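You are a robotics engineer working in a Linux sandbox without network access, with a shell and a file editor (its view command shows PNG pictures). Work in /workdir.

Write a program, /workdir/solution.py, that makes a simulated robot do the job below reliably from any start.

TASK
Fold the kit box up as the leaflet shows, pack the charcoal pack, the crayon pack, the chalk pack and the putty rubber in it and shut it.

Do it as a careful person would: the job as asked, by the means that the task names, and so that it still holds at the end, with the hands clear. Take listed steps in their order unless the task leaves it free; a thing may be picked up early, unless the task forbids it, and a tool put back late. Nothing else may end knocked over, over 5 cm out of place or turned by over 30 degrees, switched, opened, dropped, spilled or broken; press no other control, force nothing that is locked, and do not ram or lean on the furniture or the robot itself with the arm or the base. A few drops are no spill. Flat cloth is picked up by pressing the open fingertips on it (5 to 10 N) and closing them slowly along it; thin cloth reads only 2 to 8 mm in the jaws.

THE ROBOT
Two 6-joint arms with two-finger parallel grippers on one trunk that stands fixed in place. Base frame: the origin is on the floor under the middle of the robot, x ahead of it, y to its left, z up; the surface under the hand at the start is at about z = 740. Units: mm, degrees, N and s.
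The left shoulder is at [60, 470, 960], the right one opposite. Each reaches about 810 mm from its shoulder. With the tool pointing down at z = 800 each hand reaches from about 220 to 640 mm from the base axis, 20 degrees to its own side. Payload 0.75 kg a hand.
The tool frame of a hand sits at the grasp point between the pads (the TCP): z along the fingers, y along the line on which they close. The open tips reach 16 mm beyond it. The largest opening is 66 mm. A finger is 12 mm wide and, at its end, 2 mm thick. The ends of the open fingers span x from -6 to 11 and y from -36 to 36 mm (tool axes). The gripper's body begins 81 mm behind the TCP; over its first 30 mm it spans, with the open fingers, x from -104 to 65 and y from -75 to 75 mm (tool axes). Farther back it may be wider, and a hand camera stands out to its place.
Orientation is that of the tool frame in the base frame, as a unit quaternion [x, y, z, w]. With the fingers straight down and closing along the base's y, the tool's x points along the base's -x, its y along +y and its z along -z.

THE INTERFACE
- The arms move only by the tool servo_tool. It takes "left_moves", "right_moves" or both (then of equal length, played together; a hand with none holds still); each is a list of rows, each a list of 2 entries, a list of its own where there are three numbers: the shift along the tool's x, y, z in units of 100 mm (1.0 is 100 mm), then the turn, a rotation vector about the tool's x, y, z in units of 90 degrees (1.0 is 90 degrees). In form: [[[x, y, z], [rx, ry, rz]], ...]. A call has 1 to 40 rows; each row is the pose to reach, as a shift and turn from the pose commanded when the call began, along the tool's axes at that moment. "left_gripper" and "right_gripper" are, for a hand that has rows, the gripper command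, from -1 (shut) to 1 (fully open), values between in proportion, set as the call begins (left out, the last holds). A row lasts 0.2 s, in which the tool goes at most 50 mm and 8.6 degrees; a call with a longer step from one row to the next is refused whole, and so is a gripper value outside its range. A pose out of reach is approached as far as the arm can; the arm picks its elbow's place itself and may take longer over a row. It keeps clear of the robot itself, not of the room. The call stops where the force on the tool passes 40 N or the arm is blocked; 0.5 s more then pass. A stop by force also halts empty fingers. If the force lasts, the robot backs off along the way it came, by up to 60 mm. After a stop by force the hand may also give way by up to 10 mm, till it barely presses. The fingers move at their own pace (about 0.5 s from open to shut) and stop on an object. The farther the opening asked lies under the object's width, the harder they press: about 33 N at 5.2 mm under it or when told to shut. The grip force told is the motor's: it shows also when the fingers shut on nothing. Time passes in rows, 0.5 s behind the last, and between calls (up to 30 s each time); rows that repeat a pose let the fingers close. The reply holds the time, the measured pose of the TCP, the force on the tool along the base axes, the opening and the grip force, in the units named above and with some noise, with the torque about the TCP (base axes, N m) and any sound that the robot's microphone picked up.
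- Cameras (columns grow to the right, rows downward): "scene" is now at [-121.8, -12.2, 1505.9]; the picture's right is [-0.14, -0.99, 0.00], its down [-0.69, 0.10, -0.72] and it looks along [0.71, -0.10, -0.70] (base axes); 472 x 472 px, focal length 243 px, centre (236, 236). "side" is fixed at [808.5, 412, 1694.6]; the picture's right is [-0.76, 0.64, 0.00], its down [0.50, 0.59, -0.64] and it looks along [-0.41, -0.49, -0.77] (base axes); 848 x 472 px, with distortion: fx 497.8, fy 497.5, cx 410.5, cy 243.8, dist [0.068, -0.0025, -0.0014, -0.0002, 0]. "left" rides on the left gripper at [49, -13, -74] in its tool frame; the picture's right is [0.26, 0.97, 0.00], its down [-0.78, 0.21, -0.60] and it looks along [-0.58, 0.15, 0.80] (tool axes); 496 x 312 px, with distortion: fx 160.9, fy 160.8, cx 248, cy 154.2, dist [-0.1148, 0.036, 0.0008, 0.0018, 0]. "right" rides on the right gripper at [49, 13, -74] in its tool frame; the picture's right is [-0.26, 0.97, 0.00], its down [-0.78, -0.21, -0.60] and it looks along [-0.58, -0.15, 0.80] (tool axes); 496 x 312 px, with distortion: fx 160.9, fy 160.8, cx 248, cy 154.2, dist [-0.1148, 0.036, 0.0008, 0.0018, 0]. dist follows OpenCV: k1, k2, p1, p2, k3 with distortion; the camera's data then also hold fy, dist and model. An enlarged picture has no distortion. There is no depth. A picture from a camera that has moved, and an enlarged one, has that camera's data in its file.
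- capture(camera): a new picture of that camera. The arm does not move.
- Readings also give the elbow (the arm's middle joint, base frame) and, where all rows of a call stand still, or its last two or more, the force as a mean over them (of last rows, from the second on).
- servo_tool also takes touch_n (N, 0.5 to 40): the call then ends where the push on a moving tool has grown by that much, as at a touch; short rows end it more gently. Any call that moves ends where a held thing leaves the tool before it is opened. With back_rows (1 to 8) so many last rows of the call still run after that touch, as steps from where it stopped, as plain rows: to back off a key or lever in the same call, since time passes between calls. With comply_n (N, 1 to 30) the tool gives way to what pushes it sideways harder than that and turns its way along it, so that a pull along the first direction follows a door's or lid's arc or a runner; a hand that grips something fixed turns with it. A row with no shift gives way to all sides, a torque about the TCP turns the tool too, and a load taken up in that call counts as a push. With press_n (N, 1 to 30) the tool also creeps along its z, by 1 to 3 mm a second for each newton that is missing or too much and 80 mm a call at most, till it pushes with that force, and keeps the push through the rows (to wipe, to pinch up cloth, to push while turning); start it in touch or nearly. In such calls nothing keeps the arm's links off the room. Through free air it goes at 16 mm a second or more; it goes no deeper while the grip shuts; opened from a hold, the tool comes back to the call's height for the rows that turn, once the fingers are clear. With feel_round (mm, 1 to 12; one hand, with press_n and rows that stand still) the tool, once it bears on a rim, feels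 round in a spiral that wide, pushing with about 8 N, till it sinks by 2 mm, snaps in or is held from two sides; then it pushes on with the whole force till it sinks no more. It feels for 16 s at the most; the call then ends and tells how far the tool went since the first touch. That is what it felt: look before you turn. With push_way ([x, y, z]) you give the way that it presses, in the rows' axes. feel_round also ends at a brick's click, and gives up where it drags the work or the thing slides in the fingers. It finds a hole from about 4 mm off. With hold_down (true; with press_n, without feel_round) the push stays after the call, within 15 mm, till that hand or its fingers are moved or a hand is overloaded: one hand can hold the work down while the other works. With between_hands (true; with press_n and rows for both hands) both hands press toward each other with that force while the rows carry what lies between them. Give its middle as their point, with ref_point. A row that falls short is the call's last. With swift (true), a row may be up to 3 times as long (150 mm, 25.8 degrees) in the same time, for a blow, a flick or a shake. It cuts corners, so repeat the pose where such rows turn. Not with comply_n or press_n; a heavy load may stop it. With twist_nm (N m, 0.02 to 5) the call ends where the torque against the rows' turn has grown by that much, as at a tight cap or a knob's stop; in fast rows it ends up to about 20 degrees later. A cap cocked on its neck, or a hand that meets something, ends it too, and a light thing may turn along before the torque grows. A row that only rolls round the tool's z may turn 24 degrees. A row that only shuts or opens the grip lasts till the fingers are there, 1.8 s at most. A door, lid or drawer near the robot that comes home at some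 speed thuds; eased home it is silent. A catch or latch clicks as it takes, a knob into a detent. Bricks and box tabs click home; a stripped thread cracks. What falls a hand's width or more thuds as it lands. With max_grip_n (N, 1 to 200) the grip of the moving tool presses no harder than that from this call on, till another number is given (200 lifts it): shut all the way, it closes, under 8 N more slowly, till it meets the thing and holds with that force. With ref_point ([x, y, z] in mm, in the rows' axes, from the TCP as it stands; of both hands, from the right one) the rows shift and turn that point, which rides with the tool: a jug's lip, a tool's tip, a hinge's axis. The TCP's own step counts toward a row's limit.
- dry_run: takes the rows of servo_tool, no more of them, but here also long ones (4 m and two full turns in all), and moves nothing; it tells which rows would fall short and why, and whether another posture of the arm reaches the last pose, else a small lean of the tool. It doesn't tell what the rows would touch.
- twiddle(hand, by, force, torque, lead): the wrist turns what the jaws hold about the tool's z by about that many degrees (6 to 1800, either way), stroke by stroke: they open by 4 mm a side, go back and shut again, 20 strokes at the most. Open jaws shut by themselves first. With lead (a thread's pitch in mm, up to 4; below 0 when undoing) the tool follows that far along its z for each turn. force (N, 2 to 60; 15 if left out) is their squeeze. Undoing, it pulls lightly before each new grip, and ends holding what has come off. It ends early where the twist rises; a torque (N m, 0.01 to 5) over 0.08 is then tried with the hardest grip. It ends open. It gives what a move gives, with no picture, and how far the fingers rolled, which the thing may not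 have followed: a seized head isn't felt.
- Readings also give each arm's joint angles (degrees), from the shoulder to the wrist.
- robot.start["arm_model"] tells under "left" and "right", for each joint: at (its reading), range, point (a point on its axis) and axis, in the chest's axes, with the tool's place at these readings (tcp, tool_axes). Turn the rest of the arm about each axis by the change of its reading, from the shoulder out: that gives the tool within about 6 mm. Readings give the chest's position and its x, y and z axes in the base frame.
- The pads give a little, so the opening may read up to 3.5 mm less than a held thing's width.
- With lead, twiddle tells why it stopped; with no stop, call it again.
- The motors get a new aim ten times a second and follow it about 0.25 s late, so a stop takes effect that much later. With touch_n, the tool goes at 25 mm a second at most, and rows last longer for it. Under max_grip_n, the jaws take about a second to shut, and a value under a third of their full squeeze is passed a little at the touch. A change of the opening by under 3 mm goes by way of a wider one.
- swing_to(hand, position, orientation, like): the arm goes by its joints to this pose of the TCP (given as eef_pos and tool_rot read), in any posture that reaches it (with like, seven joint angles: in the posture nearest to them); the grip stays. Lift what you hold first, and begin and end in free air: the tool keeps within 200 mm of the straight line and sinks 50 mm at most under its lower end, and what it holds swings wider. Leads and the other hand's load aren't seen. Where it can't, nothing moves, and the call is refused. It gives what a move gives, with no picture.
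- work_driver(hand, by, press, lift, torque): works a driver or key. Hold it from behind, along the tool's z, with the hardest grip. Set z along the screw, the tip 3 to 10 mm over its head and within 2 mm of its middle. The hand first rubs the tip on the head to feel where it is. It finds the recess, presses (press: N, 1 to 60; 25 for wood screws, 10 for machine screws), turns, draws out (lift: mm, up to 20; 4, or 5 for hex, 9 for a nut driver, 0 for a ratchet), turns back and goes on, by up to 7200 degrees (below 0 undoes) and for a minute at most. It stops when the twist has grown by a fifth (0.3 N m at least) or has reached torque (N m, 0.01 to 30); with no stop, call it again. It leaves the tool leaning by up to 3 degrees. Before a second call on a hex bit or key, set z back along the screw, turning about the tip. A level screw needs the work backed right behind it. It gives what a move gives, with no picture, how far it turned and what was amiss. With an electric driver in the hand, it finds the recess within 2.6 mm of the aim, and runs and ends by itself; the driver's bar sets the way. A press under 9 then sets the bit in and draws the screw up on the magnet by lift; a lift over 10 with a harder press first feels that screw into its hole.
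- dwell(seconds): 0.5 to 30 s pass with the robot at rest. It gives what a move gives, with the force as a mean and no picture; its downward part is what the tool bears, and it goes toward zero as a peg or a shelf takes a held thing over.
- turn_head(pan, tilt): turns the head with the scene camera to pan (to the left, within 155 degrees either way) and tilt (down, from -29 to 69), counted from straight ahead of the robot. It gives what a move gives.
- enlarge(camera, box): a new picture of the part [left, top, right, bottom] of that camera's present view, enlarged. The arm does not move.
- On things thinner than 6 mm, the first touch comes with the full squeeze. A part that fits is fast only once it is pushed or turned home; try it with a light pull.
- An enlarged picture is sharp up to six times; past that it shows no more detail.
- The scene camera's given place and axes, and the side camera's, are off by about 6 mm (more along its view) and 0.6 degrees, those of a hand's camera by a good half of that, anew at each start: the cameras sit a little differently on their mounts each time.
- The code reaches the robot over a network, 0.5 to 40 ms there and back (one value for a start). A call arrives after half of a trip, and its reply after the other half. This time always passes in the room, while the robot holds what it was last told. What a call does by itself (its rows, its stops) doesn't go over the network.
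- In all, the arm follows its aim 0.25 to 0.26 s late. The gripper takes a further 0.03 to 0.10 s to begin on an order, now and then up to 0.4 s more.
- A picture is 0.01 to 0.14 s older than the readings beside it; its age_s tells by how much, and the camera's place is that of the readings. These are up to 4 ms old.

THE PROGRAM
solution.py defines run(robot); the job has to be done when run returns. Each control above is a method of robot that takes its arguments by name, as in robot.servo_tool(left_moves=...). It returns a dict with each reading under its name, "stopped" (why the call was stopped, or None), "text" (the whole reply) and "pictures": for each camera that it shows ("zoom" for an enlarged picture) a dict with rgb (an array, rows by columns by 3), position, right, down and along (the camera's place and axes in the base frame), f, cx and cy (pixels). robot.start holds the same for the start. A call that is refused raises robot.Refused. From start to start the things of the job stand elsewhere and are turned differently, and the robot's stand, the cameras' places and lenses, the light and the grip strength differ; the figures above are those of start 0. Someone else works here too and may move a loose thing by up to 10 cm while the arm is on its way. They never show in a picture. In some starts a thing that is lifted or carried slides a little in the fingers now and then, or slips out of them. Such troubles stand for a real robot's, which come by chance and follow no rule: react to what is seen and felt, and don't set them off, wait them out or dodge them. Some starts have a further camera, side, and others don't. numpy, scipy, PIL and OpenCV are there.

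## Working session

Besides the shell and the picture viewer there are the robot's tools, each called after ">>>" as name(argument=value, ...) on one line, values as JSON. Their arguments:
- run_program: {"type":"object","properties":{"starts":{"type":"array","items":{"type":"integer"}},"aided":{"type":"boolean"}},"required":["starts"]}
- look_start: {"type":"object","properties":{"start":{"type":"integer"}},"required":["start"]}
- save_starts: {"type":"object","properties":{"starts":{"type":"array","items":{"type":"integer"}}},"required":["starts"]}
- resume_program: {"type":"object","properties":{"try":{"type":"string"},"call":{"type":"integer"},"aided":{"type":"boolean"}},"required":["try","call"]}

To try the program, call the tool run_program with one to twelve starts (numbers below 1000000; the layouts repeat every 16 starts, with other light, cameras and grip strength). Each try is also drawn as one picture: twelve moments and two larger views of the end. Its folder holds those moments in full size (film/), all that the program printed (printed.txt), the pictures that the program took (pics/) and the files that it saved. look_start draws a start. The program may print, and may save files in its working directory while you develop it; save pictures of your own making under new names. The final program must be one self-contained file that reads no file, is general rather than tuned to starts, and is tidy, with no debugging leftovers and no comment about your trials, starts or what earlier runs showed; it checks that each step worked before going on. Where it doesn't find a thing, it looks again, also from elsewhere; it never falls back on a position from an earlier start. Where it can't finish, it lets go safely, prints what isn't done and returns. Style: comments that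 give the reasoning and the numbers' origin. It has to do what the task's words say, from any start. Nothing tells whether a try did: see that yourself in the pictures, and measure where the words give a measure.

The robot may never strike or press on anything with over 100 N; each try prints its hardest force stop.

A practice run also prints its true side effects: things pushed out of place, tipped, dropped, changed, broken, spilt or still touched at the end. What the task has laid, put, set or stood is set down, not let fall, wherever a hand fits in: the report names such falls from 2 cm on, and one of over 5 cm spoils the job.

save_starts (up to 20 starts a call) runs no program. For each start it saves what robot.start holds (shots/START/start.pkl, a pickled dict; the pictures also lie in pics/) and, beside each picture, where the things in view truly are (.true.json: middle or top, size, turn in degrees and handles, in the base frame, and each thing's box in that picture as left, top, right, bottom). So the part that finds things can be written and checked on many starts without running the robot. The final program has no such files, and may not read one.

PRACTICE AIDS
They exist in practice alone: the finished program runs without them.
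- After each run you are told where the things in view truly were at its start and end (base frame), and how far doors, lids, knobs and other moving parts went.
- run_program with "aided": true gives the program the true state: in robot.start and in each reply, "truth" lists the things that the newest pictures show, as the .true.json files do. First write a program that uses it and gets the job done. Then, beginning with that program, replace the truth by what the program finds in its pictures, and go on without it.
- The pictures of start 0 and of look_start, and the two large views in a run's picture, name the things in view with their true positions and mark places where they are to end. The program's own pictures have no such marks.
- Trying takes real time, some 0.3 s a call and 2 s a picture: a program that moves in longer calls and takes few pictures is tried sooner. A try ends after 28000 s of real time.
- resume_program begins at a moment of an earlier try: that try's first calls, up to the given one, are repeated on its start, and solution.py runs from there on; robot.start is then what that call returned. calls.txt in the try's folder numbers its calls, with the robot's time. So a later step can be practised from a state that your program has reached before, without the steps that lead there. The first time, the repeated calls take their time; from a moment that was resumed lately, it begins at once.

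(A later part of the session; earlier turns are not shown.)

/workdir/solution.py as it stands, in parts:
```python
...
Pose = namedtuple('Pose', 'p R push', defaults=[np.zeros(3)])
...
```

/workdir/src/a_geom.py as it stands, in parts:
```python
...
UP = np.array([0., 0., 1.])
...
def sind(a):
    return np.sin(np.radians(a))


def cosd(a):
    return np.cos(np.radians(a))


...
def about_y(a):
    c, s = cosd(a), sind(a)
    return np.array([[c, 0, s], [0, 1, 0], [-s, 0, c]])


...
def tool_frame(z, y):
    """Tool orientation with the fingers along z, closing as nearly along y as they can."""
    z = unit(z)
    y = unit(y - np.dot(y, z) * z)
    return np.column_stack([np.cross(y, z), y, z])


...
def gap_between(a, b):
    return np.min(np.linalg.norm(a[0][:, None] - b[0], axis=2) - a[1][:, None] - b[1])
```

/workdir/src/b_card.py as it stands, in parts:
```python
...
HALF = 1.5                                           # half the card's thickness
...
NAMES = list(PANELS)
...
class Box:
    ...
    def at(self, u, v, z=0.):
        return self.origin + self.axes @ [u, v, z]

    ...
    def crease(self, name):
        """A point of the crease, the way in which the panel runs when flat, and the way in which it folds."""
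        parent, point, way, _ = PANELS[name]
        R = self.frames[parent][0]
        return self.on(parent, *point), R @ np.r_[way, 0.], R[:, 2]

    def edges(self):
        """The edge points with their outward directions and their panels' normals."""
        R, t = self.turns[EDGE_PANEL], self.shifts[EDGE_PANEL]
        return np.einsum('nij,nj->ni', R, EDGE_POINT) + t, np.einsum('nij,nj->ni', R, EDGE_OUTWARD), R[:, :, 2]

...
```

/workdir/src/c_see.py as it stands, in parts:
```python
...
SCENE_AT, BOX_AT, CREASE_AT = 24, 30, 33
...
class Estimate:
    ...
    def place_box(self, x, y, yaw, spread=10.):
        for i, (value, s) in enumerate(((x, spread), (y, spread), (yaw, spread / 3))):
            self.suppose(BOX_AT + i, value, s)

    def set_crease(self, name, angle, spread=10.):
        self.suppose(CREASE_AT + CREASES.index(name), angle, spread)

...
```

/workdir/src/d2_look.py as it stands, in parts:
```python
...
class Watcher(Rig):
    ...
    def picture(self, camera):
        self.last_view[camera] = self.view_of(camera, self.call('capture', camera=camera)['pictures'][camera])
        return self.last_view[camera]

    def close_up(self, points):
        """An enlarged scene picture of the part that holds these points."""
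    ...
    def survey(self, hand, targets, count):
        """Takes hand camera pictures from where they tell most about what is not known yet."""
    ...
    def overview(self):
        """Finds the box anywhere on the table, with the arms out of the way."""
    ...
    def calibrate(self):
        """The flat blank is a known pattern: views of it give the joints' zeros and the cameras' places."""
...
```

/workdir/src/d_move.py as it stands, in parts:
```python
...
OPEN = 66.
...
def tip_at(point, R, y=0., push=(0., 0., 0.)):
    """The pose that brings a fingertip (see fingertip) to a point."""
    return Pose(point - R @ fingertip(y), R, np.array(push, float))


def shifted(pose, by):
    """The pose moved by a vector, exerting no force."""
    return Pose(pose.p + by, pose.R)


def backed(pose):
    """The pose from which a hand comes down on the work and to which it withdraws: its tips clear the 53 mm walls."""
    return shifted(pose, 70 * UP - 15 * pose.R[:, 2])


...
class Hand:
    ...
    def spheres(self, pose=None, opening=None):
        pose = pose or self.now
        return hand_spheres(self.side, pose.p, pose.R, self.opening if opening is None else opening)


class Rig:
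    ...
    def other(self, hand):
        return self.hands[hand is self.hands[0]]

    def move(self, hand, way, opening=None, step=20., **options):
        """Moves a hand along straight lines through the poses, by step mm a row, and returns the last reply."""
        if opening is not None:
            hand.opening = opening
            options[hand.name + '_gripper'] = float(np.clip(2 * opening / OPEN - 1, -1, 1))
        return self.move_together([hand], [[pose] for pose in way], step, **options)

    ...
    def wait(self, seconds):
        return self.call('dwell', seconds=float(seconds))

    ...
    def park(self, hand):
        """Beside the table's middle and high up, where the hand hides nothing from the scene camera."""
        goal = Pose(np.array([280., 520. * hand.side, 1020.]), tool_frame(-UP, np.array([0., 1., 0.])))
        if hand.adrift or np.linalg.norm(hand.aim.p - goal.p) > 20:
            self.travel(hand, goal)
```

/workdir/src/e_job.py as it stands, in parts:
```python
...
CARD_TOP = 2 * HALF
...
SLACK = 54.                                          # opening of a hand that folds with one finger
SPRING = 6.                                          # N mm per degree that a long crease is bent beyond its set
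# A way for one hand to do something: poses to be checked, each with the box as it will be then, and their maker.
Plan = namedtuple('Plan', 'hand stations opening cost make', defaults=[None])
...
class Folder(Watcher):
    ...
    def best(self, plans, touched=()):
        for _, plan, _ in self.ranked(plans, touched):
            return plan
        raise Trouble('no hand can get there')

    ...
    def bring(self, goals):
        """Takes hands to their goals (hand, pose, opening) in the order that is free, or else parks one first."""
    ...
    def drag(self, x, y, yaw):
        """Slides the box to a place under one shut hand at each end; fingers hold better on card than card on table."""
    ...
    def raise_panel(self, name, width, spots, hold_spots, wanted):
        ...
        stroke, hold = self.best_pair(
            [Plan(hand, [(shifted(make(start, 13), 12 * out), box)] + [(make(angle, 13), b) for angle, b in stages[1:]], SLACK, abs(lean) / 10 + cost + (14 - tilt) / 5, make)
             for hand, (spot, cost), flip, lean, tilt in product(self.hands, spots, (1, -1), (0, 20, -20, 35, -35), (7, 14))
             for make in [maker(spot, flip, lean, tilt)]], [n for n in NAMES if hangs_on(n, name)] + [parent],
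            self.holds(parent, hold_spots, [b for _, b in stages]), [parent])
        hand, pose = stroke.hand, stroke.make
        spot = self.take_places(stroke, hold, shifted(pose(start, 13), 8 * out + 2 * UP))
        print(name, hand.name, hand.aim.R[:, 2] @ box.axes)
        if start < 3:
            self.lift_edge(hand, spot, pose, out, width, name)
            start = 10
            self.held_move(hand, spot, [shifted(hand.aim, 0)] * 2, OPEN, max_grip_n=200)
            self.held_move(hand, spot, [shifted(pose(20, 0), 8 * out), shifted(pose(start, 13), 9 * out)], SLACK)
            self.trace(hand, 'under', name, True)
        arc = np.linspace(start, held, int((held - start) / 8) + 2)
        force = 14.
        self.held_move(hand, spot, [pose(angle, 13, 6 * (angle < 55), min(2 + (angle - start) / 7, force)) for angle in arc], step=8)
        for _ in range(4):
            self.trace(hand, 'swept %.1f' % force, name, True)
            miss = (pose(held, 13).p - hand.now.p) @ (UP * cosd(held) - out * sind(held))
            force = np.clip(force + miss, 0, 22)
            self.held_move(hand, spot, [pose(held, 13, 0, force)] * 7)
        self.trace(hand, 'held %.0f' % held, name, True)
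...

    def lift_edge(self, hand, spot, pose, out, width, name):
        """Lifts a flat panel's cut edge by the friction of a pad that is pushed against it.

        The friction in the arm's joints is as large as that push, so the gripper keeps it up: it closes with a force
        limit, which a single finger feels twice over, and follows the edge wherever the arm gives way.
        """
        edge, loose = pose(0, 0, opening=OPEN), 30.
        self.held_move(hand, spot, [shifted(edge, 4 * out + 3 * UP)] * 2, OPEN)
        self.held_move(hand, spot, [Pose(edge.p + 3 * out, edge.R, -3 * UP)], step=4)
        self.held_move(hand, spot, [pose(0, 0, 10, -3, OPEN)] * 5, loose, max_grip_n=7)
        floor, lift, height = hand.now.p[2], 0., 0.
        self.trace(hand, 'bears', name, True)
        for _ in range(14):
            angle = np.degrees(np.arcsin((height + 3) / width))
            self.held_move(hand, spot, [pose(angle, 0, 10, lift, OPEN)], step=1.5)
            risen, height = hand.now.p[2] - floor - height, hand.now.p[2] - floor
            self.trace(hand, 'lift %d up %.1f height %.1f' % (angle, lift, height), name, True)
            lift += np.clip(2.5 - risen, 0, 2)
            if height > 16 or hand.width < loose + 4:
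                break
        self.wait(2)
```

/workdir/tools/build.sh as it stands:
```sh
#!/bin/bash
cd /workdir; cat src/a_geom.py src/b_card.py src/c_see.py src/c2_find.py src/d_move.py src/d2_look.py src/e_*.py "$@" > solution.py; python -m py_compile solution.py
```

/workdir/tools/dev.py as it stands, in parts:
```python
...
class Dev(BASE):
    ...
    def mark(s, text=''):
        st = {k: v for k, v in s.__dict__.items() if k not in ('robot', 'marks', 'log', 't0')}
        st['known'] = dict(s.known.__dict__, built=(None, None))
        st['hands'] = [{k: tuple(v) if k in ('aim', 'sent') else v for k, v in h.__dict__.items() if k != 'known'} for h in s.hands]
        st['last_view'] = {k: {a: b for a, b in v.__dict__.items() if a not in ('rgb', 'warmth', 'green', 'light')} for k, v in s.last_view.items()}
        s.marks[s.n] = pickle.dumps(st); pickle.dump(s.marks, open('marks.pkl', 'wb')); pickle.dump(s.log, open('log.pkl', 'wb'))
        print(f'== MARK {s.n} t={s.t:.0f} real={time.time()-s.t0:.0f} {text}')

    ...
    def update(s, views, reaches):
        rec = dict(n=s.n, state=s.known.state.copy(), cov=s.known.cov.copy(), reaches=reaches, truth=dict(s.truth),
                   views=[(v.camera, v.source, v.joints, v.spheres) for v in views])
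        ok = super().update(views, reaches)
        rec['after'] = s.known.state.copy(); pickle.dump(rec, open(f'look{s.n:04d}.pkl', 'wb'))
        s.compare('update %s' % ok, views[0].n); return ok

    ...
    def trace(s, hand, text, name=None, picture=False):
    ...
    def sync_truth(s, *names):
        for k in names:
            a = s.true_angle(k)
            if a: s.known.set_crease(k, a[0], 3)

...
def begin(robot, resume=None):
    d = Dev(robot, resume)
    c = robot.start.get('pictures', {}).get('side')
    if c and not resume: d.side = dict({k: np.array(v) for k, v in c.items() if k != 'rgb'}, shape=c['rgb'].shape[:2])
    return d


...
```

```bash
cd /workdir; cat $(ls -d runs/* | tail -1)/trace.txt | cut -c1-330
```

```text
holder only 0.2
87 tilt 7 lean 0 press 8 push 20: push(r-0.2 z-0.4 e0.2) wait(r-0.6 z-0.4 e0.1) up(r-4.2 z0.3 e0.6) up(r-5.7 z3.7 e4.2) up(r-13.5 z13.1 e0.0) wait(r-14.3 z14.5 e0.1) wait(r-15.1 z15.8 e0.1) rest 0.1 [402.0, 148.0]
105 tilt 4.5 lean 0 press 10 push 20: push(r-5.3 z-0.6 e0.1) wait(r-7.7 z-0.2 e0.1) up(r-7.8 z-0.0 e0.3) up(r-9.4 z6.0 e1.3) up(r-13.6 z12.4 e0.5) wait(r-14.5 z13.9 e0.5) wait(r-15.6 z15.1 e0.5) rest 0.7 [401.0, 149.0]
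123 tilt 3.3 lean 0 press 12 push 20: push(r2.1 z-0.7 e0.5) wait(r0.1 z-0.9 e0.5) up(r-9.2 z0.6 e1.0) up(r-9.5 z3.9 e3.9) up(r-13.5 z12.6 e0.8) wait(r-14.5 z14.2 e0.8) wait(r-15.4 z15.5 e0.8) rest 1.0 [401.0, 149.0]
141 tilt 3.3 lean 15 press 12 push 20: push(r0.5 z-1.1 e0.8) wait(r-2.4 z-0.9 e0.8) up(r-9.3 z0.1 e0.8) up(r-9.7 z4.5 e4.7) up(r-14.2 z13.0 e0.5) wait(r-15.5 z14.5 e0.5) wait(r-16.3 z15.9 e0.5) rest 0.6 [401.0, 150.0]
159 tilt 2.6 lean 15 press 15 push 20: push(r-0.0 z-1.1 e0.5) wait(r-0.9 z-1.0 e0.5) up(r-10.5 z1.4 e0.5) up(r-13.6 z11.6 e0.5) up(r-14.7 z14.6 e0.5) wait(r-15.6 z15.9 e0.5) wait(r-16.7 z17.1 e0.5) rest 0.6 [401.0, 151.0]
```

```bash
cd /workdir; sed -n '/def bend/,/^    def [a-z_]*(/p' old/e_job_single.py | head -110; for r in 022 023 024 025 026 027 028; do echo == $r; cat runs/${r}_start4/trace.txt runs/${r}_start4/printed.txt 2>/dev/null | grep -i -E "crack|pinch|lift" | cut -c1-150 | head -12; done
```

```text
    def bend(self, name, width, spots, wanted):
        """Bends a panel up with one hand, till it stays at the wanted angle.

        The inner fingertip holds the neighbouring panel down, "inset" mm from the crease, and the outer finger takes
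        the free edge along as the tool tilts about that tip.  Each pass leaves the edge higher, so that the next can
        reach farther in; the last closes the panel like a book.
        """
        box = self.known.box
        point, out, _ = box.crease(name)
        along, angle = np.cross(UP, out), box.angles[name]

        def poser(spot, flip, lean):
            def pose(inset, tilt, opening, force=0., rock=0.):
                R = tool_frame(out * sind(tilt) - UP * cosd(tilt), flip * (out * cosd(tilt) + UP * sind(tilt)))
                return tip_at(point + spot * along - inset * out + HALF * UP, R @ about_y(lean + rock), -flip * opening / 2,
                              -force * (UP + .25 * sind(tilt) * out))
            return pose

        hand, _, _, _, pose = self.best(
            [(hand, [pose(7, 0, OPEN, 0, ROCK), pose(7, 0, OPEN, 0, -ROCK), pose(7, TILT, 50), pose(32, TILT, 10)], 50,
              abs(lean) / 4 + abs(spot - spots[0]) / 20, pose)
             for hand, spot, flip, lean in product(self.hands, spots, (1, -1), (0, 12, -12))
             for pose in [poser(spot, flip, lean)]], ignore=(name, PANELS[name][0]))
        self.park(self.other(hand))
        inset = np.clip(60 - width * cosd(angle), 7, 32)
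        self.travel(hand, shifted(pose(inset, 0, OPEN), 75 * UP), OPEN)
        for _ in range(6):
            flat = angle < 6
            inset = np.clip(60 - width * cosd(angle), 7, 32)
            last = inset > 27
            # On a flat panel the outer tip has to get below the card's top, so the tool starts tilted back a little.
            tilt = -2.3 if flat else 0
            self.move(hand, [shifted(pose(inset, tilt, OPEN), 7 * UP), pose(inset, tilt, OPEN), pose(inset, tilt, OPEN, 19)], step=12)
            if flat:
                self.move(hand, [pose(inset, tilt, inset + width - 1, 19)] * 3, inset + width - 6, max_grip_n=9)
                self.trace(hand, 'closed D %.1f' % inset, name)
                tilt = 32
                self.move(hand, [pose(inset, tilt, hand.width - 2, 19)])
            else:
                goal = span(width, inset, 117, TILT)
                opening = span(width, inset, angle, 0)
                for i in range(10):
                    opening = max(goal, opening - 7)
                    self.move(hand, [pose(inset, 0, opening + 1, 19, ROCK * (-1) ** i)] * 2, opening, max_grip_n=11)
                    self.trace(hand, 'rock %.1f' % opening, name)
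                    if hand.width < goal + 4:
                        break
                    opening = hand.width
                tilt = TILT
                self.move(hand, [pose(inset, 0, hand.width, 19), pose(inset, tilt, hand.width, 19)])
                self.trace(hand, 'tilted D %.0f' % inset, name, True)
                if last:
                    end = max(0, span(width, inset, (wanted + 5) / .63, tilt) - 1)
                    for opening in np.linspace(hand.width, end, 5)[1:]:
                        self.move(hand, [pose(inset, tilt, opening, 19)], opening, max_grip_n=18)
                        self.trace(hand, 'closing %.1f' % opening, name)
            held = 38 if flat else held_angle(width, inset, hand.width, tilt)
            self.wait(9 if last else 3)
            self.trace(hand, 'held %.0f' % held, name, True)
            angle = max(angle, .63 * held - 5 if last else .55 * held - 6)
            if hand.width < 48:
                tilt = 0
                self.move(hand, [pose(inset, tilt, hand.width, 15)])
            self.move(hand, [pose(inset, tilt, hand.width, 8)])
            for opening in np.linspace(hand.width, OPEN, int((OPEN - hand.width) / 22) + 2)[1:]:
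                self.move(hand, [pose(inset, tilt, opening, 8)], opening, max_grip_n=200)
            if last:
                break
            self.move(hand, [shifted(pose(inset, tilt, OPEN), 3 * UP), shifted(pose(inset, 0, OPEN), 7 * UP)])
            self.trace(hand, 'rest est %.0f' % angle, name, True)
        self.move(hand, [shifted(hand.aim, 0), shifted(hand.aim, 60 * unit(UP - hand.aim.R[:, 2]))])
        self.known.set_crease(name, angle, 15)
        self.known.place_box(*self.known.state[BOX_AT:CREASE_AT], 6)
        return hand

== 022
== 023
== 024
== 025
== 026
== 027
== 028
[59] l cracked: err [-7.6 -1.   0.8] F [ 1.1 -1.  -4.7] w 65.9 side+=0 box [409.0, 75.0, 741.0] -177.0 0
[81] l cracked: err [  9.5   0.9 -10. ] F [-11.    7.8  -4.3] w 65.9 side-=3 box [412.0, 76.0, 741.0] -176.0 0
```

```bash
cd /workdir; cp src/e_job.py old/e_job_ratchet.py; python - <<'EOF'
s=open('src/e_job.py').read()
i=s.index("    def lift_edge(")
s=s[:i]+'''    def crack(self, name, width, spots):
        """Gives a flat panel a first bend, after which its edge stays high enough for a fingertip to get under it.

        One fingertip holds the neighbouring panel down just beyond the crease, the other is closed on the cut edge
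        and takes it up by friction as the tool tilts.  The squeeze stays within the gripper, where the friction of
        the arm's joints cannot take it away.
        """
        box = self.known.box
        hinge, out, _ = box.crease(name)
        inset = (OPEN - width) / 2

        def maker(spot, flip, lean):
            def pose(tilt, opening, force=0.):
                R = tool_frame(out * sind(tilt) - UP * cosd(tilt), flip * (out * cosd(tilt) + UP * sind(tilt))) @ about_y(lean)
                tip = hinge + spot * np.cross(UP, out) - inset * out + (HALF + 5.5 * abs(sind(lean))) * UP
                return tip_at(tip, R, -flip * opening / 2, -force * UP)
            return pose

        plan = self.best([Plan(hand, [(make(0, OPEN), box), (make(TILT, OPEN), box)], OPEN, abs(lean) / 6 + cost, make)
                          for hand, (spot, cost), flip, lean in product(self.hands, spots, (1, -1), (0, 12, -12, 24, -24))
                          for make in [maker(spot, flip, lean)]], NAMES)
        hand, pose = plan.hand, plan.make
        if min(gap_between(hand.spheres(each), self.other(hand).spheres()) for each, _ in plan.stations) < 30:
            self.park(self.other(hand))
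        down = -np.degrees(np.arcsin(CARD_TOP / OPEN))               # one tip on the card, the other on the table
        self.bring([(hand, backed(pose(down, OPEN)), OPEN)])
        self.move(hand, [shifted(pose(down, OPEN), 7 * UP), pose(down, OPEN), pose(down, OPEN, 22)], step=14)
        self.trace(hand, 'down', name, True)
        self.move(hand, [pose(down, opening, 22) for opening in np.linspace(OPEN, width + inset, 6)], width - 8, max_grip_n=9)
        self.trace(hand, 'closed %s' % (hand.aim.R[:, 2] @ box.axes), name, True)
        span = hand.width
        self.move(hand, [pose(tilt, span, 22) for tilt in np.linspace(down, TILT, 10)])
        self.trace(hand, 'tilted', name, True)
        self.wait(3)
        self.trace(hand, 'held', name, True)
        self.move(hand, [pose(TILT / 3, span, 12)])
        self.move(hand, [pose(TILT / 3, OPEN, 6), pose(TILT / 3, OPEN), backed(pose(TILT / 3, OPEN))], OPEN, max_grip_n=200)
        self.trace(hand, 'rest', name, True)
        self.known.set_crease(name, 12, 8)
        self.known.place_box(*self.known.state[BOX_AT:CREASE_AT], 5)
        return hand
'''
a=s.index("        if start < 3:"); b=s.index("        arc = np.linspace(start, held")
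s=s[:a]+s[b:]
s=s.replace("SPRING = 6. ","TILT = 32.\nSPRING = 6. ")
open('src/e_job.py','w').write(s)
EOF
cat > tools/x2.py <<'EOF'
def check(d, name, hand):
    d.sync_truth(name)
    assert d.update([d.picture(hand.name)], (12, 8, 5, 3)); d.mark(name)

@quiet
def run(robot):
    d = begin(robot, ('030', 64)) if robot.start['t'] else begin(robot)
    if not d.n: d.calibrate(); d.drag(405, 145, 180); d.overview(); d.update([d.close_up(d.known.box.edges()[0])] + d.survey(d.hands[1], [d.known.box.at(0, 100)], 2), (20, 12, 8, 5, 3))
    S = [(s, abs(s) / 15) for s in (0, -30, 30, -60, 60)]
    for name, w in (('side-', 53), ('side+', 53), ('inner', 52), ('wing-', 45), ('wing+', 45), ('flap', 45)):
        try: check(d, name, d.crack(name, w, S if 'side' in name else S[:1] if name == 'inner' else S[:3]))
        except Trouble as e: print('TROUBLE', name, e)
EOF
tools/build.sh tools/dev.py tools/x2.py; python tools/mock2.py 4; tail -3 /tmp/mock/trace.txt | cut -c1-200; grep TROUB /tmp/mock/trace.txt
```

```text
mock ok, t= 178.7 calls 125
[124] r rest: err [-0.   0.3 -0.1] F [0. 0. 0.] w 66.0 flap=?
[125] update True box [401.6 151.4] -179.1
== MARK 125 t=179 real=28 flap
```

>>> resume_program(try="030_start4", call=64, aided=true)

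```text
start 4: the program ran to its end; ended at 297 s after 79 calls; force stops 0; side effects: none; picture: runs/036_start4/film.png
truly, at the start (base frame, mm): kit box middle [412.0, 35.0, 741.0], turned -165.0 degrees; charcoal pack middle [512.0, 430.0, 749.0], turned -65.0 degrees; kit box inside top [413.0, 33.0, 743.0], turned -165.0 degrees; crayon pack middle [650.0, 365.0, 748.0], turned 138.0 degrees; chalk pack middle [631.0, -557.0, 750.0], turned 45.0 degrees; putty rubber middle [500.0, -499.0, 749.0], turned 42.0 degrees; kit box front wall middle [378.0, 158.0, 741.0], turned to -0.0 degrees (shut 90.0, open 0.0); kit box wall top middle [370.0, 187.0, 741.0], turned to -0.0 degrees (shut 90.0, open 0.0); kit box right lid wing middle [371.0, -241.0, 741.0], turned to 0.0 degrees (shut 90.0, open 0.0); kit box right back ear middle [328.0, -121.0, 741.0], turned to 0.0 degrees (shut 90.0, open 0.0); kit box inner wall middle [362.0, 215.0, 741.0], turned to 0.0 degrees (shut 90.0, open 0.0); kit box lid middle [479.0, -207.0, 741.0], turned to 0.0 degrees (shut 90.0, open 0.0); kit box left front ear middle [497.0, 190.0, 741.0], turned to -0.0 degrees (shut 90.0, open 0.0); kit box back wall middle [447.0, -89.0, 741.0], turned to -0.0 degrees (shut 90.0, open 0.0); kit box right front ear middle [260.0, 125.0, 741.0], turned to -0.0 degrees (shut 90.0, open 0.0); kit box left side middle [531.0, 68.0, 741.0], turned to 0.0 degrees (shut 90.0, open 0.0)
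truly, at the end (base frame, mm): kit box middle [409.0, 150.0, 742.0], turned -180.0 degrees; charcoal pack middle [512.0, 430.0, 749.0], turned -65.0 degrees; kit box inside top [409.0, 148.0, 743.0], turned -180.0 degrees; crayon pack middle [650.0, 365.0, 748.0], turned 138.0 degrees; chalk pack middle [631.0, -557.0, 750.0], turned 45.0 degrees; putty rubber middle [500.0, -499.0, 749.0], turned 42.0 degrees; kit box lid flap middle [411.0, -219.0, 747.0], turned to 14.0 degrees (shut 90.0, open 0.0); kit box inner wall middle [409.0, 337.0, 747.0], turned to 9.7 degrees (shut 90.0, open 0.0); kit box wall top middle [409.0, 308.0, 742.0], turned to 2.4 degrees (shut 90.0, open 0.0); kit box front wall middle [409.0, 278.0, 742.0], turned to -0.0 degrees (shut 90.0, open 0.0); kit box left front ear middle [531.0, 278.0, 746.0], turned to 0.0 degrees (shut 90.0, open 0.0); kit box lid middle [410.0, -102.0, 741.0], turned to 0.0 degrees (shut 90.0, open 0.0); kit box right front ear middle [287.0, 277.0, 748.0], turned to 0.1 degrees (shut 90.0, open 0.0); kit box right lid wing middle [297.0, -106.0, 742.0], turned to 1.4 degrees (shut 90.0, open 0.0); kit box left lid wing middle [523.0, -105.0, 744.0], turned to 6.4 degrees (shut 90.0, open 0.0); kit box left side middle [532.0, 150.0, 746.0], turned to 9.9 degrees (shut 90.0, open 0.0)
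truly, parts that move: kit box front wall turns from 90 (shut) to 0 (open) degrees: -0 at the start, -0.2 to 0.2 on the way, -0 at the end; kit box wall top turns from 90 (shut) to 0 (open) degrees: -0 at the start, -0 to 15 on the way, 2.4 at the end; kit box right lid wing turns from 90 (shut) to 0 (open) degrees: 0 at the start, 0 to 1.4 on the way, 1.4 at the end; kit box right back ear turns from 90 (shut) to 0 (open) degrees: 0 at the start, 0 to 0.1 on the way, 0.1 at the end; kit box inner wall turns from 90 (shut) to 0 (open) degrees: 0 at the start, 0 to 24.3 on the way, 9.7 at the end; kit box lid turns from 90 (shut) to 0 (open) degrees: 0 at the start, -0.1 to 0.1 on the way, 0 at the end; kit box left front ear turns from 90 (shut) to 0 (open) degrees: -0 at the start, -0 to 0.1 on the way, 0 at the end; kit box back wall turns from 90 (shut) to 0 (open) degrees: -0 at the start, -0.1 to 0.1 on the way, -0 at the end
ion.py", line 1216, in run
    try: f(robot)
         ~^^^^^^^
  File "solution.py", line 1231, in run
    try: check(d, name, d.crack(name, w, S if 'side' in name else S[:1] if name == 'inner' else S[:3]))
         ~~~~~^^^^^^^^^^^^^^^^^^^^^^^^^^^^^^^^^^^^^^^^^^^^^^^^^^^^^^^^^^^^^^^^^^^^^^^^^^^^^^^^^^^^^^^^^
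  File "solution.py", line 1223, in check
    assert d.update([d.picture(hand.name)], (12, 8, 5, 3)); d.mark(name)
           ~~~~~~~~^^^^^^^^^^^^^^^^^^^^^^^^^^^^^^^^^^^^^^^
AssertionError
```

```bash
cd /workdir; cat $(ls -d runs/* | tail -1)/trace.txt | grep -v MARK | cut -c1-150
```

```text
[67] l down: err [ 0.9 -1.   0.5] F [ 9.4 -6.7 23. ] w 65.1 side-=0 box [405.0, 141.0, 742.0] -180.0 0
[69] l closed [ 0. -0. -1.]: err [-2.5 -1.5  0.8] F [-16.3   9.7   8.5] w 58.2 side-=0 box [408.0, 142.0, 741.0] -180.0 0
[71] l tilted: err [ 1.8 -2.2 -2.2] F [-6.3  6.6  7.8] w 45.8 side-=10 box [406.0, 142.0, 741.0] -179.0 0
[73] l held: err [ 3.  -2.1 -2.7] F [-3.1  2.7  7. ] w 43.3 side-=10 box [405.0, 142.0, 741.0] -179.0 0
[76] l rest: err [-1.1 -1.  -0.2] F [ 0.4 -0.9 -5.1] w 66.2 side-=10 box [402.0, 141.0, 741.0] -179.0 0
[77] update True box [400.5 140. ] -178.9 true [402.0, 141.0] -179.0 tilt 0 | side- 9/10
[81] l down: err [ 0.8 -0.5 -0.2] F [-1.4  2.  25.1] w 65.8 side+=0 box [402.0, 141.0, 741.0] -179.0 0
[83] l closed [-0. -0. -1.]: err [ 0.8 -0.6 -0. ] F [ 6.8 -8.2 20. ] w 58.7 side+=1 box [402.0, 141.0, 741.0] -179.0 0
[85] l tilted: err [ 1.4  0.1 -0.2] F [ 2.7 -1.6 20.4] w 54.2 side+=39 box [402.0, 141.0, 741.0] -179.0 0
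[87] l held: err [ 1.8  0.2 -0.5] F [ 3.  -1.4 20.6] w 53.3 side+=38 box [402.0, 141.0, 741.0] -179.0 0
[90] l rest: err [-0.8  0.2 -0.4] F [ 1.6 -0.1 -5.6] w 65.5 side+=14 box [410.0, 140.0, 741.0] -179.0 0
[91] update True box [407.3 140.3] -178.7 true [410.0, 140.0] -179.0 tilt 0 | side+ 14/14 | side- 10/10
[94] l down: err [-0.1 -1.5  0.8] F [-2.5  0.2 28.3] w 65.5 inner=-0 box [410.0, 140.0, 741.0] -179.0 0
[96] l closed [ 0.  0. -1.]: err [ 0.  -5.   0.5] F [ 8.5 -8.9 23.1] w 55.6 inner=-0 box [410.0, 145.0, 741.0] -179.0 0
[98] l tilted: err [-0.4 -5.5  1.1] F [ 5.6 -9.2 22.1] w 54.5 inner=23 box [410.0, 144.0, 741.0] -179.0 0
[100] l held: err [-0.4 -5.5  1. ] F [ 3.9 -7.2 21.2] w 54.1 inner=24 box [410.0, 144.0, 741.0] -179.0 0
[103] l rest: err [-0.7  0.6 -0.5] F [-0.3 -1.1 -5.2] w 66.2 inner=10 box [409.0, 136.0, 742.0] -180.0 0
[104] update True box [407.4 137.8] -179.3 true [409.0, 136.0] -180.0 tilt 0 | side+ 14/14 | side- 10/10 | top 0/2 | inner 11/10
[107] r down: err [ 0.5  0.1 -1.1] F [-10.7  -8.   23.8] w 65.5 wing-=0 box [409.0, 136.0, 742.0] -179.0 0
[109] r closed [ 0.  0. -1.]: err [-1.2  1.2 -1. ] F [-17.7  -9.9   8.4] w 55.8 wing-=1 box [410.0, 135.0, 742.0] -179.0 0
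[111] r tilted: err [ 4.8  0.8 -5.4] F [-3.7 -5.7  9.6] w 36.3 wing-=6 box [411.0, 135.0, 742.0] -179.0 0
[113] r held: err [ 5.1  0.7 -5.4] F [-3.8 -4.1  7.4] w 35.8 wing-=6 box [411.0, 135.0, 742.0] -179.0 0
[116] r rest: err [ 0.4  1.  -1.1] F [ 0.7  0.9 -5. ] w 66.3 wing-=6 box [411.0, 135.0, 742.0] 180.0 0
[117] update True box [409.1 135.3] -179.7 true [411.0, 135.0] 180.0 tilt 0 | top 0/2 | inner 12/10 | wing- 5/6
[120] r down: err [ 0.2  0.2 -0.8] F [-0.4 -2.7 21.7] w 66.3 wing+=0 box [411.0, 135.0, 742.0] 180.0 0
[122] r closed [-0.  0. -1.]: err [ 2.4  0.5 -1.2] F [ 9.2  9.  20.6] w 57.3 wing+=0 box [409.0, 135.0, 742.0] 180.0 0
[124] r tilted: err [-2.   2.6 -5.4] F [ 2.9  3.8 12.2] w 36.3 wing+=1 box [406.0, 133.0, 742.0] 179.0 0
[126] r held: err [-2.3  2.6 -5.5] F [ 2.1  3.9 12.5] w 35.8 wing+=1 box [406.0, 133.0, 742.0] 179.0 0
[129] r rest: err [ 0.2  0.9 -1.4] F [ 1.1  0.2 -5.7] w 65.7 wing+=1 box [410.0, 136.0, 742.0] -180.0 0
[130] update True box [408.4 136.6] -179.8 true [410.0, 136.0] -180.0 tilt 0 | top 0/2 | inner 13/10
[133] r down: err [ 0.1  0.4 -0.5] F [-4.8 -3.9 23.2] w 65.7 flap=0 box [410.0, 136.0, 742.0] -180.0 0
[135] r closed [ 0. -0. -1.]: err [ 0.3  2.6 -0.7] F [ 4.9  6.8 20.2] w 51.7 flap=0 box [410.0, 134.0, 742.0] -180.0 0
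[137] r tilted: err [ 0.1  4.6 -0.9] F [ 5.7 11.1 19.7] w 46.0 flap=39 box [410.0, 134.0, 742.0] -180.0 0
[139] r held: err [-0.   4.5 -1. ] F [ 4.5  7.3 20.2] w 46.0 flap=39 box [410.0, 134.0, 742.0] -180.0 0
[142] r rest: err [ 1.1  0.2 -0.9] F [ 1.1  1.5 -6. ] w 65.7 flap=14 box [409.0, 150.0, 742.0] -180.0 0
[143] update False box [408.4 136.6] -179.8 true [409.0, 150.0] -180.0 tilt 0 | side- 10/10 | top 0/2 | inner 13/10 | wing- 6/6 | flap 14/14
Traceback (most recent call last):
  File "solution.py", line 1216, in run
    try: f(robot)
         ~^^^^^^^
  File "solution.py", line 1231, in run
    try: check(d, name, d.crack(name, w, S if 'side' in name else S[:1] if name == 'inner' else S[:3]))
         ~~~~~^^^^^^^^^^^^^^^^^^^^^^^^^^^^^^^^^^^^^^^^^^^^^^^^^^^^^^^^^^^^^^^^^^^^^^^^^^^^^^^^^^^^^^^^^
  File "solution.py", line 1223, in check
    assert d.update([d.picture(hand.name)], (12, 8, 5, 3)); d.mark(name)
           ~~~~~~~~^^^^^^^^^^^^^^^^^^^^^^^^^^^^^^^^^^^^^^^
AssertionError
```

```bash
cd /workdir; python - <<'EOF'
s=open('src/e_job.py').read()
i=s.index("        down = -np.degrees(np.arcsin(CARD_TOP / OPEN))")
s=s[:i]+'''        level = -np.degrees(np.arcsin(CARD_TOP / span))              # one tip on the card, the other on the table
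        # The outer tip first runs along the table against the edge, which puts the inner one right whatever the error.
        seat = shifted(pose(level - 2, span), 2 * span * sind(1) * UP)
        self.bring([(hand, backed(shifted(seat, 7 * out)), span)])
        self.move(hand, [shifted(seat, 7 * out + 7 * UP), shifted(seat, 7 * out)], step=14)
        self.move(hand, [Pose(seat.p + 7 * out, seat.R, -2 * UP), Pose(seat.p, seat.R, -2 * UP - 3 * out)], step=4)
        self.trace(hand, 'seated', name, True)
        self.move(hand, [pose(level, span, 4), pose(level, span, 24)])
        self.move(hand, [pose(level, span - 2, 24)] * 4, span - 12, max_grip_n=9)
        self.trace(hand, 'closed %s' % (hand.aim.R[:, 2] @ box.axes), name, True)
        self.move(hand, [pose(tilt, hand.width, 24) for tilt in np.linspace(level, TILT, 10)])
        self.trace(hand, 'tilted', name, True)
        self.wait(2.5)
        self.move(hand, [shifted(hand.aim, 0), shifted(hand.aim, 12 * UP)], span, max_grip_n=200)
        self.move(hand, [backed(hand.aim)])
        self.trace(hand, 'rest', name, True)
        self.known.set_crease(name, 12, 8)
        self.known.place_box(*self.known.state[BOX_AT:CREASE_AT], 6)
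        return hand
'''
s=s.replace("        inset = (OPEN - width) / 2\n","        inset = 8.\n        span = width + inset\n")
s=s.replace("[(make(0, OPEN), box), (make(TILT, OPEN), box)], OPEN,","[(make(0, span), box), (make(TILT, span), box)], span,")
open('src/e_job.py','w').write(s)
EOF
cat > tools/x2.py <<'EOF'
def check(d, name, hand):
    d.sync_truth(name)
    if not d.update([d.picture(hand.name)], (20, 12, 8, 5, 3)):
        d.update(d.survey(hand, [d.known.box.at(0, 100)], 2), (30, 20, 12, 8, 5, 3))
    d.mark(name)

@quiet
def run(robot):
    d = begin(robot, ('030', 64)) if robot.start['t'] else begin(robot)
    if not d.n: d.calibrate(); d.drag(405, 145, 180); d.overview(); d.update([d.close_up(d.known.box.edges()[0])] + d.survey(d.hands[1], [d.known.box.at(0, 100)], 2), (20, 12, 8, 5, 3))
    S = [(s, abs(s) / 15) for s in (0, -30, 30, -60, 60)]
    for name, w in (('side-', 53), ('side+', 53), ('inner', 52), ('wing-', 45), ('wing+', 45), ('flap', 45)):
        try: check(d, name, d.crack(name, w, S if 'side' in name else S[:1] if name == 'inner' else S[:3]))
        except Trouble as e: print('TROUBLE', name, e)
EOF
tools/build.sh tools/dev.py tools/x2.py; python -c "import ast; ast.parse(open('solution.py').read())"
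```

```text
(no output)
```

>>> run_program(starts=[4,20,36], aided=true)

```text
start 4: the program ran to its end; ended at 212 s after 135 calls; force stops 0; side effects: none; picture: runs/037_start4/film.png
truly, at the start (base frame, mm): kit box middle [412.0, 35.0, 741.0], turned -165.0 degrees; charcoal pack middle [512.0, 430.0, 749.0], turned -65.0 degrees; kit box inside top [413.0, 33.0, 743.0], turned -165.0 degrees; crayon pack middle [650.0, 365.0, 748.0], turned 138.0 degrees; chalk pack middle [631.0, -557.0, 750.0], turned 45.0 degrees; putty rubber middle [500.0, -499.0, 749.0], turned 42.0 degrees; kit box front wall middle [378.0, 158.0, 741.0], turned to -0.0 degrees (shut 90.0, open 0.0); kit box wall top middle [370.0, 187.0, 741.0], turned to -0.0 degrees (shut 90.0, open 0.0); kit box right lid wing middle [371.0, -241.0, 741.0], turned to 0.0 degrees (shut 90.0, open 0.0); kit box right back ear middle [328.0, -121.0, 741.0], turned to 0.0 degrees (shut 90.0, open 0.0); kit box inner wall middle [362.0, 215.0, 741.0], turned to 0.0 degrees (shut 90.0, open 0.0); kit box lid middle [479.0, -207.0, 741.0], turned to 0.0 degrees (shut 90.0, open 0.0); kit box left front ear middle [497.0, 190.0, 741.0], turned to -0.0 degrees (shut 90.0, open 0.0); kit box back wall middle [447.0, -89.0, 741.0], turned to -0.0 degrees (shut 90.0, open 0.0); kit box right front ear middle [260.0, 125.0, 741.0], turned to -0.0 degrees (shut 90.0, open 0.0); kit box left side middle [531.0, 68.0, 741.0], turned to 0.0 degrees (shut 90.0, open 0.0)
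truly, at the end (base frame, mm): kit box middle [408.0, 134.0, 742.0], turned -178.0 degrees; charcoal pack middle [512.0, 430.0, 749.0], turned -65.0 degrees; kit box inside top [408.0, 132.0, 743.0], turned -178.0 degrees; crayon pack middle [650.0, 365.0, 748.0], turned 138.0 degrees; chalk pack middle [631.0, -557.0, 750.0], turned 45.0 degrees; putty rubber middle [500.0, -499.0, 749.0], turned 42.0 degrees; kit box lid flap middle [418.0, -234.0, 748.0], turned to 16.9 degrees (shut 90.0, open 0.0); kit box back wall middle [412.0, 6.0, 742.0], turned to -0.0 degrees (shut 90.0, open 0.0); kit box left side middle [531.0, 137.0, 747.0], turned to 12.1 degrees (shut 90.0, open 0.0); kit box lid middle [415.0, -117.0, 741.0], turned to 0.0 degrees (shut 90.0, open 0.0); kit box left back ear middle [534.0, 10.0, 747.0], turned to 0.0 degrees (shut 90.0, open 0.0); kit box right side middle [286.0, 131.0, 749.0], turned to 16.2 degrees (shut 90.0, open 0.0); kit box right lid wing middle [303.0, -124.0, 748.0], turned to 17.3 degrees (shut 90.0, open 0.0); kit box front wall middle [405.0, 262.0, 742.0], turned to -0.0 degrees (shut 90.0, open 0.0); kit box left lid wing middle [528.0, -118.0, 743.0], turned to 5.0 degrees (shut 90.0, open 0.0); kit box right back ear middle [290.0, 3.0, 749.0], turned to 0.3 degrees (shut 90.0, open 0.0)
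truly, parts that move: kit box front wall turns from 90 (shut) to 0 (open) degrees: -0 at the start, -0.2 to 0.3 on the way, -0 at the end; kit box wall top turns from 90 (shut) to 0 (open) degrees: -0 at the start, -0 to 11.2 on the way, 0.8 at the end; kit box right lid wing turns from 90 (shut) to 0 (open) degrees: 0 at the start, 0 to 39 on the way, 17.3 at the end; kit box right back ear turns from 90 (shut) to 0 (open) degrees: 0 at the start, 0 to 0.4 on the way, 0.3 at the end; kit box inner wall turns from 90 (shut) to 0 (open) degrees: 0 at the start, 0 to 27.6 on the way, 9.6 at the end; kit box lid turns from 90 (shut) to 0 (open) degrees: 0 at the start, -0.2 to 0.1 on the way, 0 at the end; kit box left front ear turns from 90 (shut) to 0 (open) degrees: -0 at the start, -0 to 0.1 on the way, 0.1 at the end; kit box back wall turns from 90 (shut) to 0 (open) degrees: -0 at the start, -0.1 to 0.1 on the way, -0 at the end

start 20: the program ran to its end; ended at 211 s after 136 calls; force stops 0; side effects: none; picture: runs/037_start20/film.png
truly, at the start (base frame, mm): kit box middle [412.0, 35.0, 741.0], turned -165.0 degrees; charcoal pack middle [512.0, 430.0, 749.0], turned -65.0 degrees; kit box inside top [413.0, 33.0, 743.0], turned -165.0 degrees; crayon pack middle [650.0, 365.0, 748.0], turned 138.0 degrees; chalk pack middle [631.0, -557.0, 750.0], turned 45.0 degrees; putty rubber middle [500.0, -499.0, 749.0], turned 42.0 degrees; kit box right lid wing middle [371.0, -241.0, 741.0], turned to 0.0 degrees (shut 90.0, open 0.0); kit box front wall middle [378.0, 158.0, 741.0], turned to -0.0 degrees (shut 90.0, open 0.0); kit box wall top middle [370.0, 187.0, 741.0], turned to -0.0 degrees (shut 90.0, open 0.0); kit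 box right back ear middle [328.0, -121.0, 741.0], turned to 0.0 degrees (shut 90.0, open 0.0); kit box inner wall middle [362.0, 215.0, 741.0], turned to 0.0 degrees (shut 90.0, open 0.0); kit box lid middle [479.0, -207.0, 741.0], turned to 0.0 degrees (shut 90.0, open 0.0); kit box back wall middle [447.0, -89.0, 741.0], turned to -0.0 degrees (shut 90.0, open 0.0); kit box left front ear middle [497.0, 190.0, 741.0], turned to -0.0 degrees (shut 90.0, open 0.0); kit box right front ear middle [260.0, 125.0, 741.0], turned to -0.0 degrees (shut 90.0, open 0.0); kit box left side middle [531.0, 68.0, 741.0], turned to 0.0 degrees (shut 90.0, open 0.0)
truly, at the end (base frame, mm): kit box middle [408.0, 139.0, 742.0], turned -179.0 degrees; charcoal pack middle [512.0, 430.0, 749.0], turned -65.0 degrees; kit box inside top [408.0, 137.0, 743.0], turned -179.0 degrees; crayon pack middle [650.0, 365.0, 748.0], turned 138.0 degrees; chalk pack middle [631.0, -557.0, 750.0], turned 45.0 degrees; putty rubber middle [500.0, -499.0, 749.0], turned 42.0 degrees; kit box lid flap middle [416.0, -230.0, 748.0], turned to 15.8 degrees (shut 90.0, open 0.0); kit box wall top middle [405.0, 297.0, 742.0], turned to 6.6 degrees (shut 90.0, open 0.0); kit box inner wall middle [404.0, 326.0, 746.0], turned to 1.2 degrees (shut 90.0, open 0.0); kit box front wall middle [405.0, 267.0, 742.0], turned to -0.0 degrees (shut 90.0, open 0.0); kit box lid middle [414.0, -113.0, 741.0], turned to 0.0 degrees (shut 90.0, open 0.0); kit box left front ear middle [528.0, 269.0, 743.0], turned to 0.1 degrees (shut 90.0, open 0.0); kit box right front ear middle [282.0, 263.0, 743.0], turned to 0.1 degrees (shut 90.0, open 0.0); kit box right lid wing middle [301.0, -119.0, 742.0], turned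 to 0.3 degrees (shut 90.0, open 0.0); kit box left lid wing middle [527.0, -114.0, 742.0], turned to 0.2 degrees (shut 90.0, open 0.0); kit box left side middle [531.0, 141.0, 743.0], turned to 3.6 degrees (shut 90.0, open 0.0)
truly, parts that move: kit box right lid wing turns from 90 (shut) to 0 (open) degrees: 0 at the start, 0 to 0.3 on the way, 0.3 at the end; kit box front wall turns from 90 (shut) to 0 (open) degrees: -0 at the start, -0.2 to 0.1 on the way, -0 at the end; kit box wall top turns from 90 (shut) to 0 (open) degrees: -0 at the start, -0 to 22.7 on the way, 6.6 at the end; kit box right back ear turns from 90 (shut) to 0 (open) degrees: 0 at the start, 0 to 0.2 on the way, 0.1 at the end; kit box inner wall turns from 90 (shut) to 0 (open) degrees: 0 at the start, 0 to 15.2 on the way, 1.2 at the end; kit box lid turns from 90 (shut) to 0 (open) degrees: 0 at the start, 0 to 0.1 on the way, 0 at the end; kit box back wall turns from 90 (shut) to 0 (open) degrees: -0 at the start, -0.1 to 0.1 on the way, 0 at the end; kit box left front ear turns from 90 (shut) to 0 (open) degrees: -0 at the start, -0 to 0.2 on the way, 0.1 at the end

start 36: the program ran to its end; ended at 209 s after 135 calls; force stops 0; side effects: none; picture: runs/037_start36/film.png
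truly, at the start (base frame, mm): kit box middle [412.0, 35.0, 741.0], turned -165.0 degrees; charcoal pack middle [512.0, 430.0, 749.0], turned -65.0 degrees; kit box inside top [413.0, 33.0, 743.0], turned -165.0 degrees; crayon pack middle [650.0, 365.0, 748.0], turned 138.0 degrees; chalk pack middle [631.0, -557.0, 750.0], turned 45.0 degrees; putty rubber middle [500.0, -499.0, 749.0], turned 42.0 degrees; kit box right lid wing middle [371.0, -241.0, 741.0], turned to 0.0 degrees (shut 90.0, open 0.0); kit box right back ear middle [328.0, -121.0, 741.0], turned to 0.0 degrees (shut 90.0, open 0.0); kit box lid middle [479.0, -207.0, 741.0], turned to 0.0 degrees (shut 90.0, open 0.0); kit box front wall middle [378.0, 158.0, 741.0], turned to -0.0 degrees (shut 90.0, open 0.0); kit box right front ear middle [260.0, 125.0, 741.0], turned to -0.0 degrees (shut 90.0, open 0.0); kit box back wall middle [447.0, -89.0, 741.0], turned to -0.0 degrees (shut 90.0, open 0.0); kit box wall top middle [370.0, 187.0, 741.0], turned to -0.0 degrees (shut 90.0, open 0.0); kit box right side middle [294.0, 2.0, 741.0], turned to 0.0 degrees (shut 90.0, open 0.0); kit box inner wall middle [362.0, 215.0, 741.0], turned to 0.0 degrees (shut 90.0, open 0.0); kit box lid flap middle [511.0, -322.0, 741.0], turned to 0.0 degrees (shut 90.0, open 0.0)
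truly, at the end (base frame, mm): kit box middle [410.0, 135.0, 742.0], turned -178.0 degrees; charcoal pack middle [512.0, 430.0, 749.0], turned -65.0 degrees; kit box inside top [410.0, 133.0, 743.0], turned -178.0 degrees; crayon pack middle [650.0, 365.0, 748.0], turned 138.0 degrees; chalk pack middle [631.0, -557.0, 750.0], turned 45.0 degrees; putty rubber middle [500.0, -499.0, 749.0], turned 42.0 degrees; kit box lid flap middle [423.0, -234.0, 748.0], turned to 16.1 degrees (shut 90.0, open 0.0); kit box wall top middle [404.0, 293.0, 742.0], turned to 1.0 degrees (shut 90.0, open 0.0); kit box inner wall middle [403.0, 323.0, 742.0], turned to 0.0 degrees (shut 90.0, open 0.0); kit box front wall middle [405.0, 263.0, 742.0], turned to -0.1 degrees (shut 90.0, open 0.0); kit box lid middle [419.0, -116.0, 741.0], turned to 0.0 degrees (shut 90.0, open 0.0); kit box left front ear middle [528.0, 267.0, 742.0], turned to 0.2 degrees (shut 90.0, open 0.0); kit box right front ear middle [282.0, 258.0, 742.0], turned to 0.2 degrees (shut 90.0, open 0.0); kit box right lid wing middle [306.0, -124.0, 742.0], turned to 0.3 degrees (shut 90.0, open 0.0); kit box left lid wing middle [532.0, -115.0, 742.0], turned to 0.2 degrees (shut 90.0, open 0.0); kit box left side middle [533.0, 140.0, 742.0], turned to 0.3 degrees (shut 90.0, open 0.0)
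truly, parts that move: kit box right lid wing turns from 90 (shut) to 0 (open) degrees: 0 at the start, 0 to 0.3 on the way, 0.3 at the end; kit box right back ear turns from 90 (shut) to 0 (open) degrees: 0 at the start, 0 to 0.2 on the way, 0.1 at the end; kit box lid turns from 90 (shut) to 0 (open) degrees: 0 at the start, -0.1 to 0.1 on the way, 0 at the end; kit box front wall turns from 90 (shut) to 0 (open) degrees: -0 at the start, -0.2 to 0.2 on the way, -0.1 at the end; kit box right front ear turns from 90 (shut) to 0 (open) degrees: -0 at the start, -0 to 0.2 on the way, 0.2 at the end; kit box back wall turns from 90 (shut) to 0 (open) degrees: -0 at the start, -0.1 to 0.1 on the way, 0 at the end; kit box wall top turns from 90 (shut) to 0 (open) degrees: -0 at the start, -0 to 1.1 on the way, 1 at the end; kit box right side turns from 90 (shut) to 0 (open) degrees: 0 at the start, 0 to 0.1 on the way, 0.1 at the end
```

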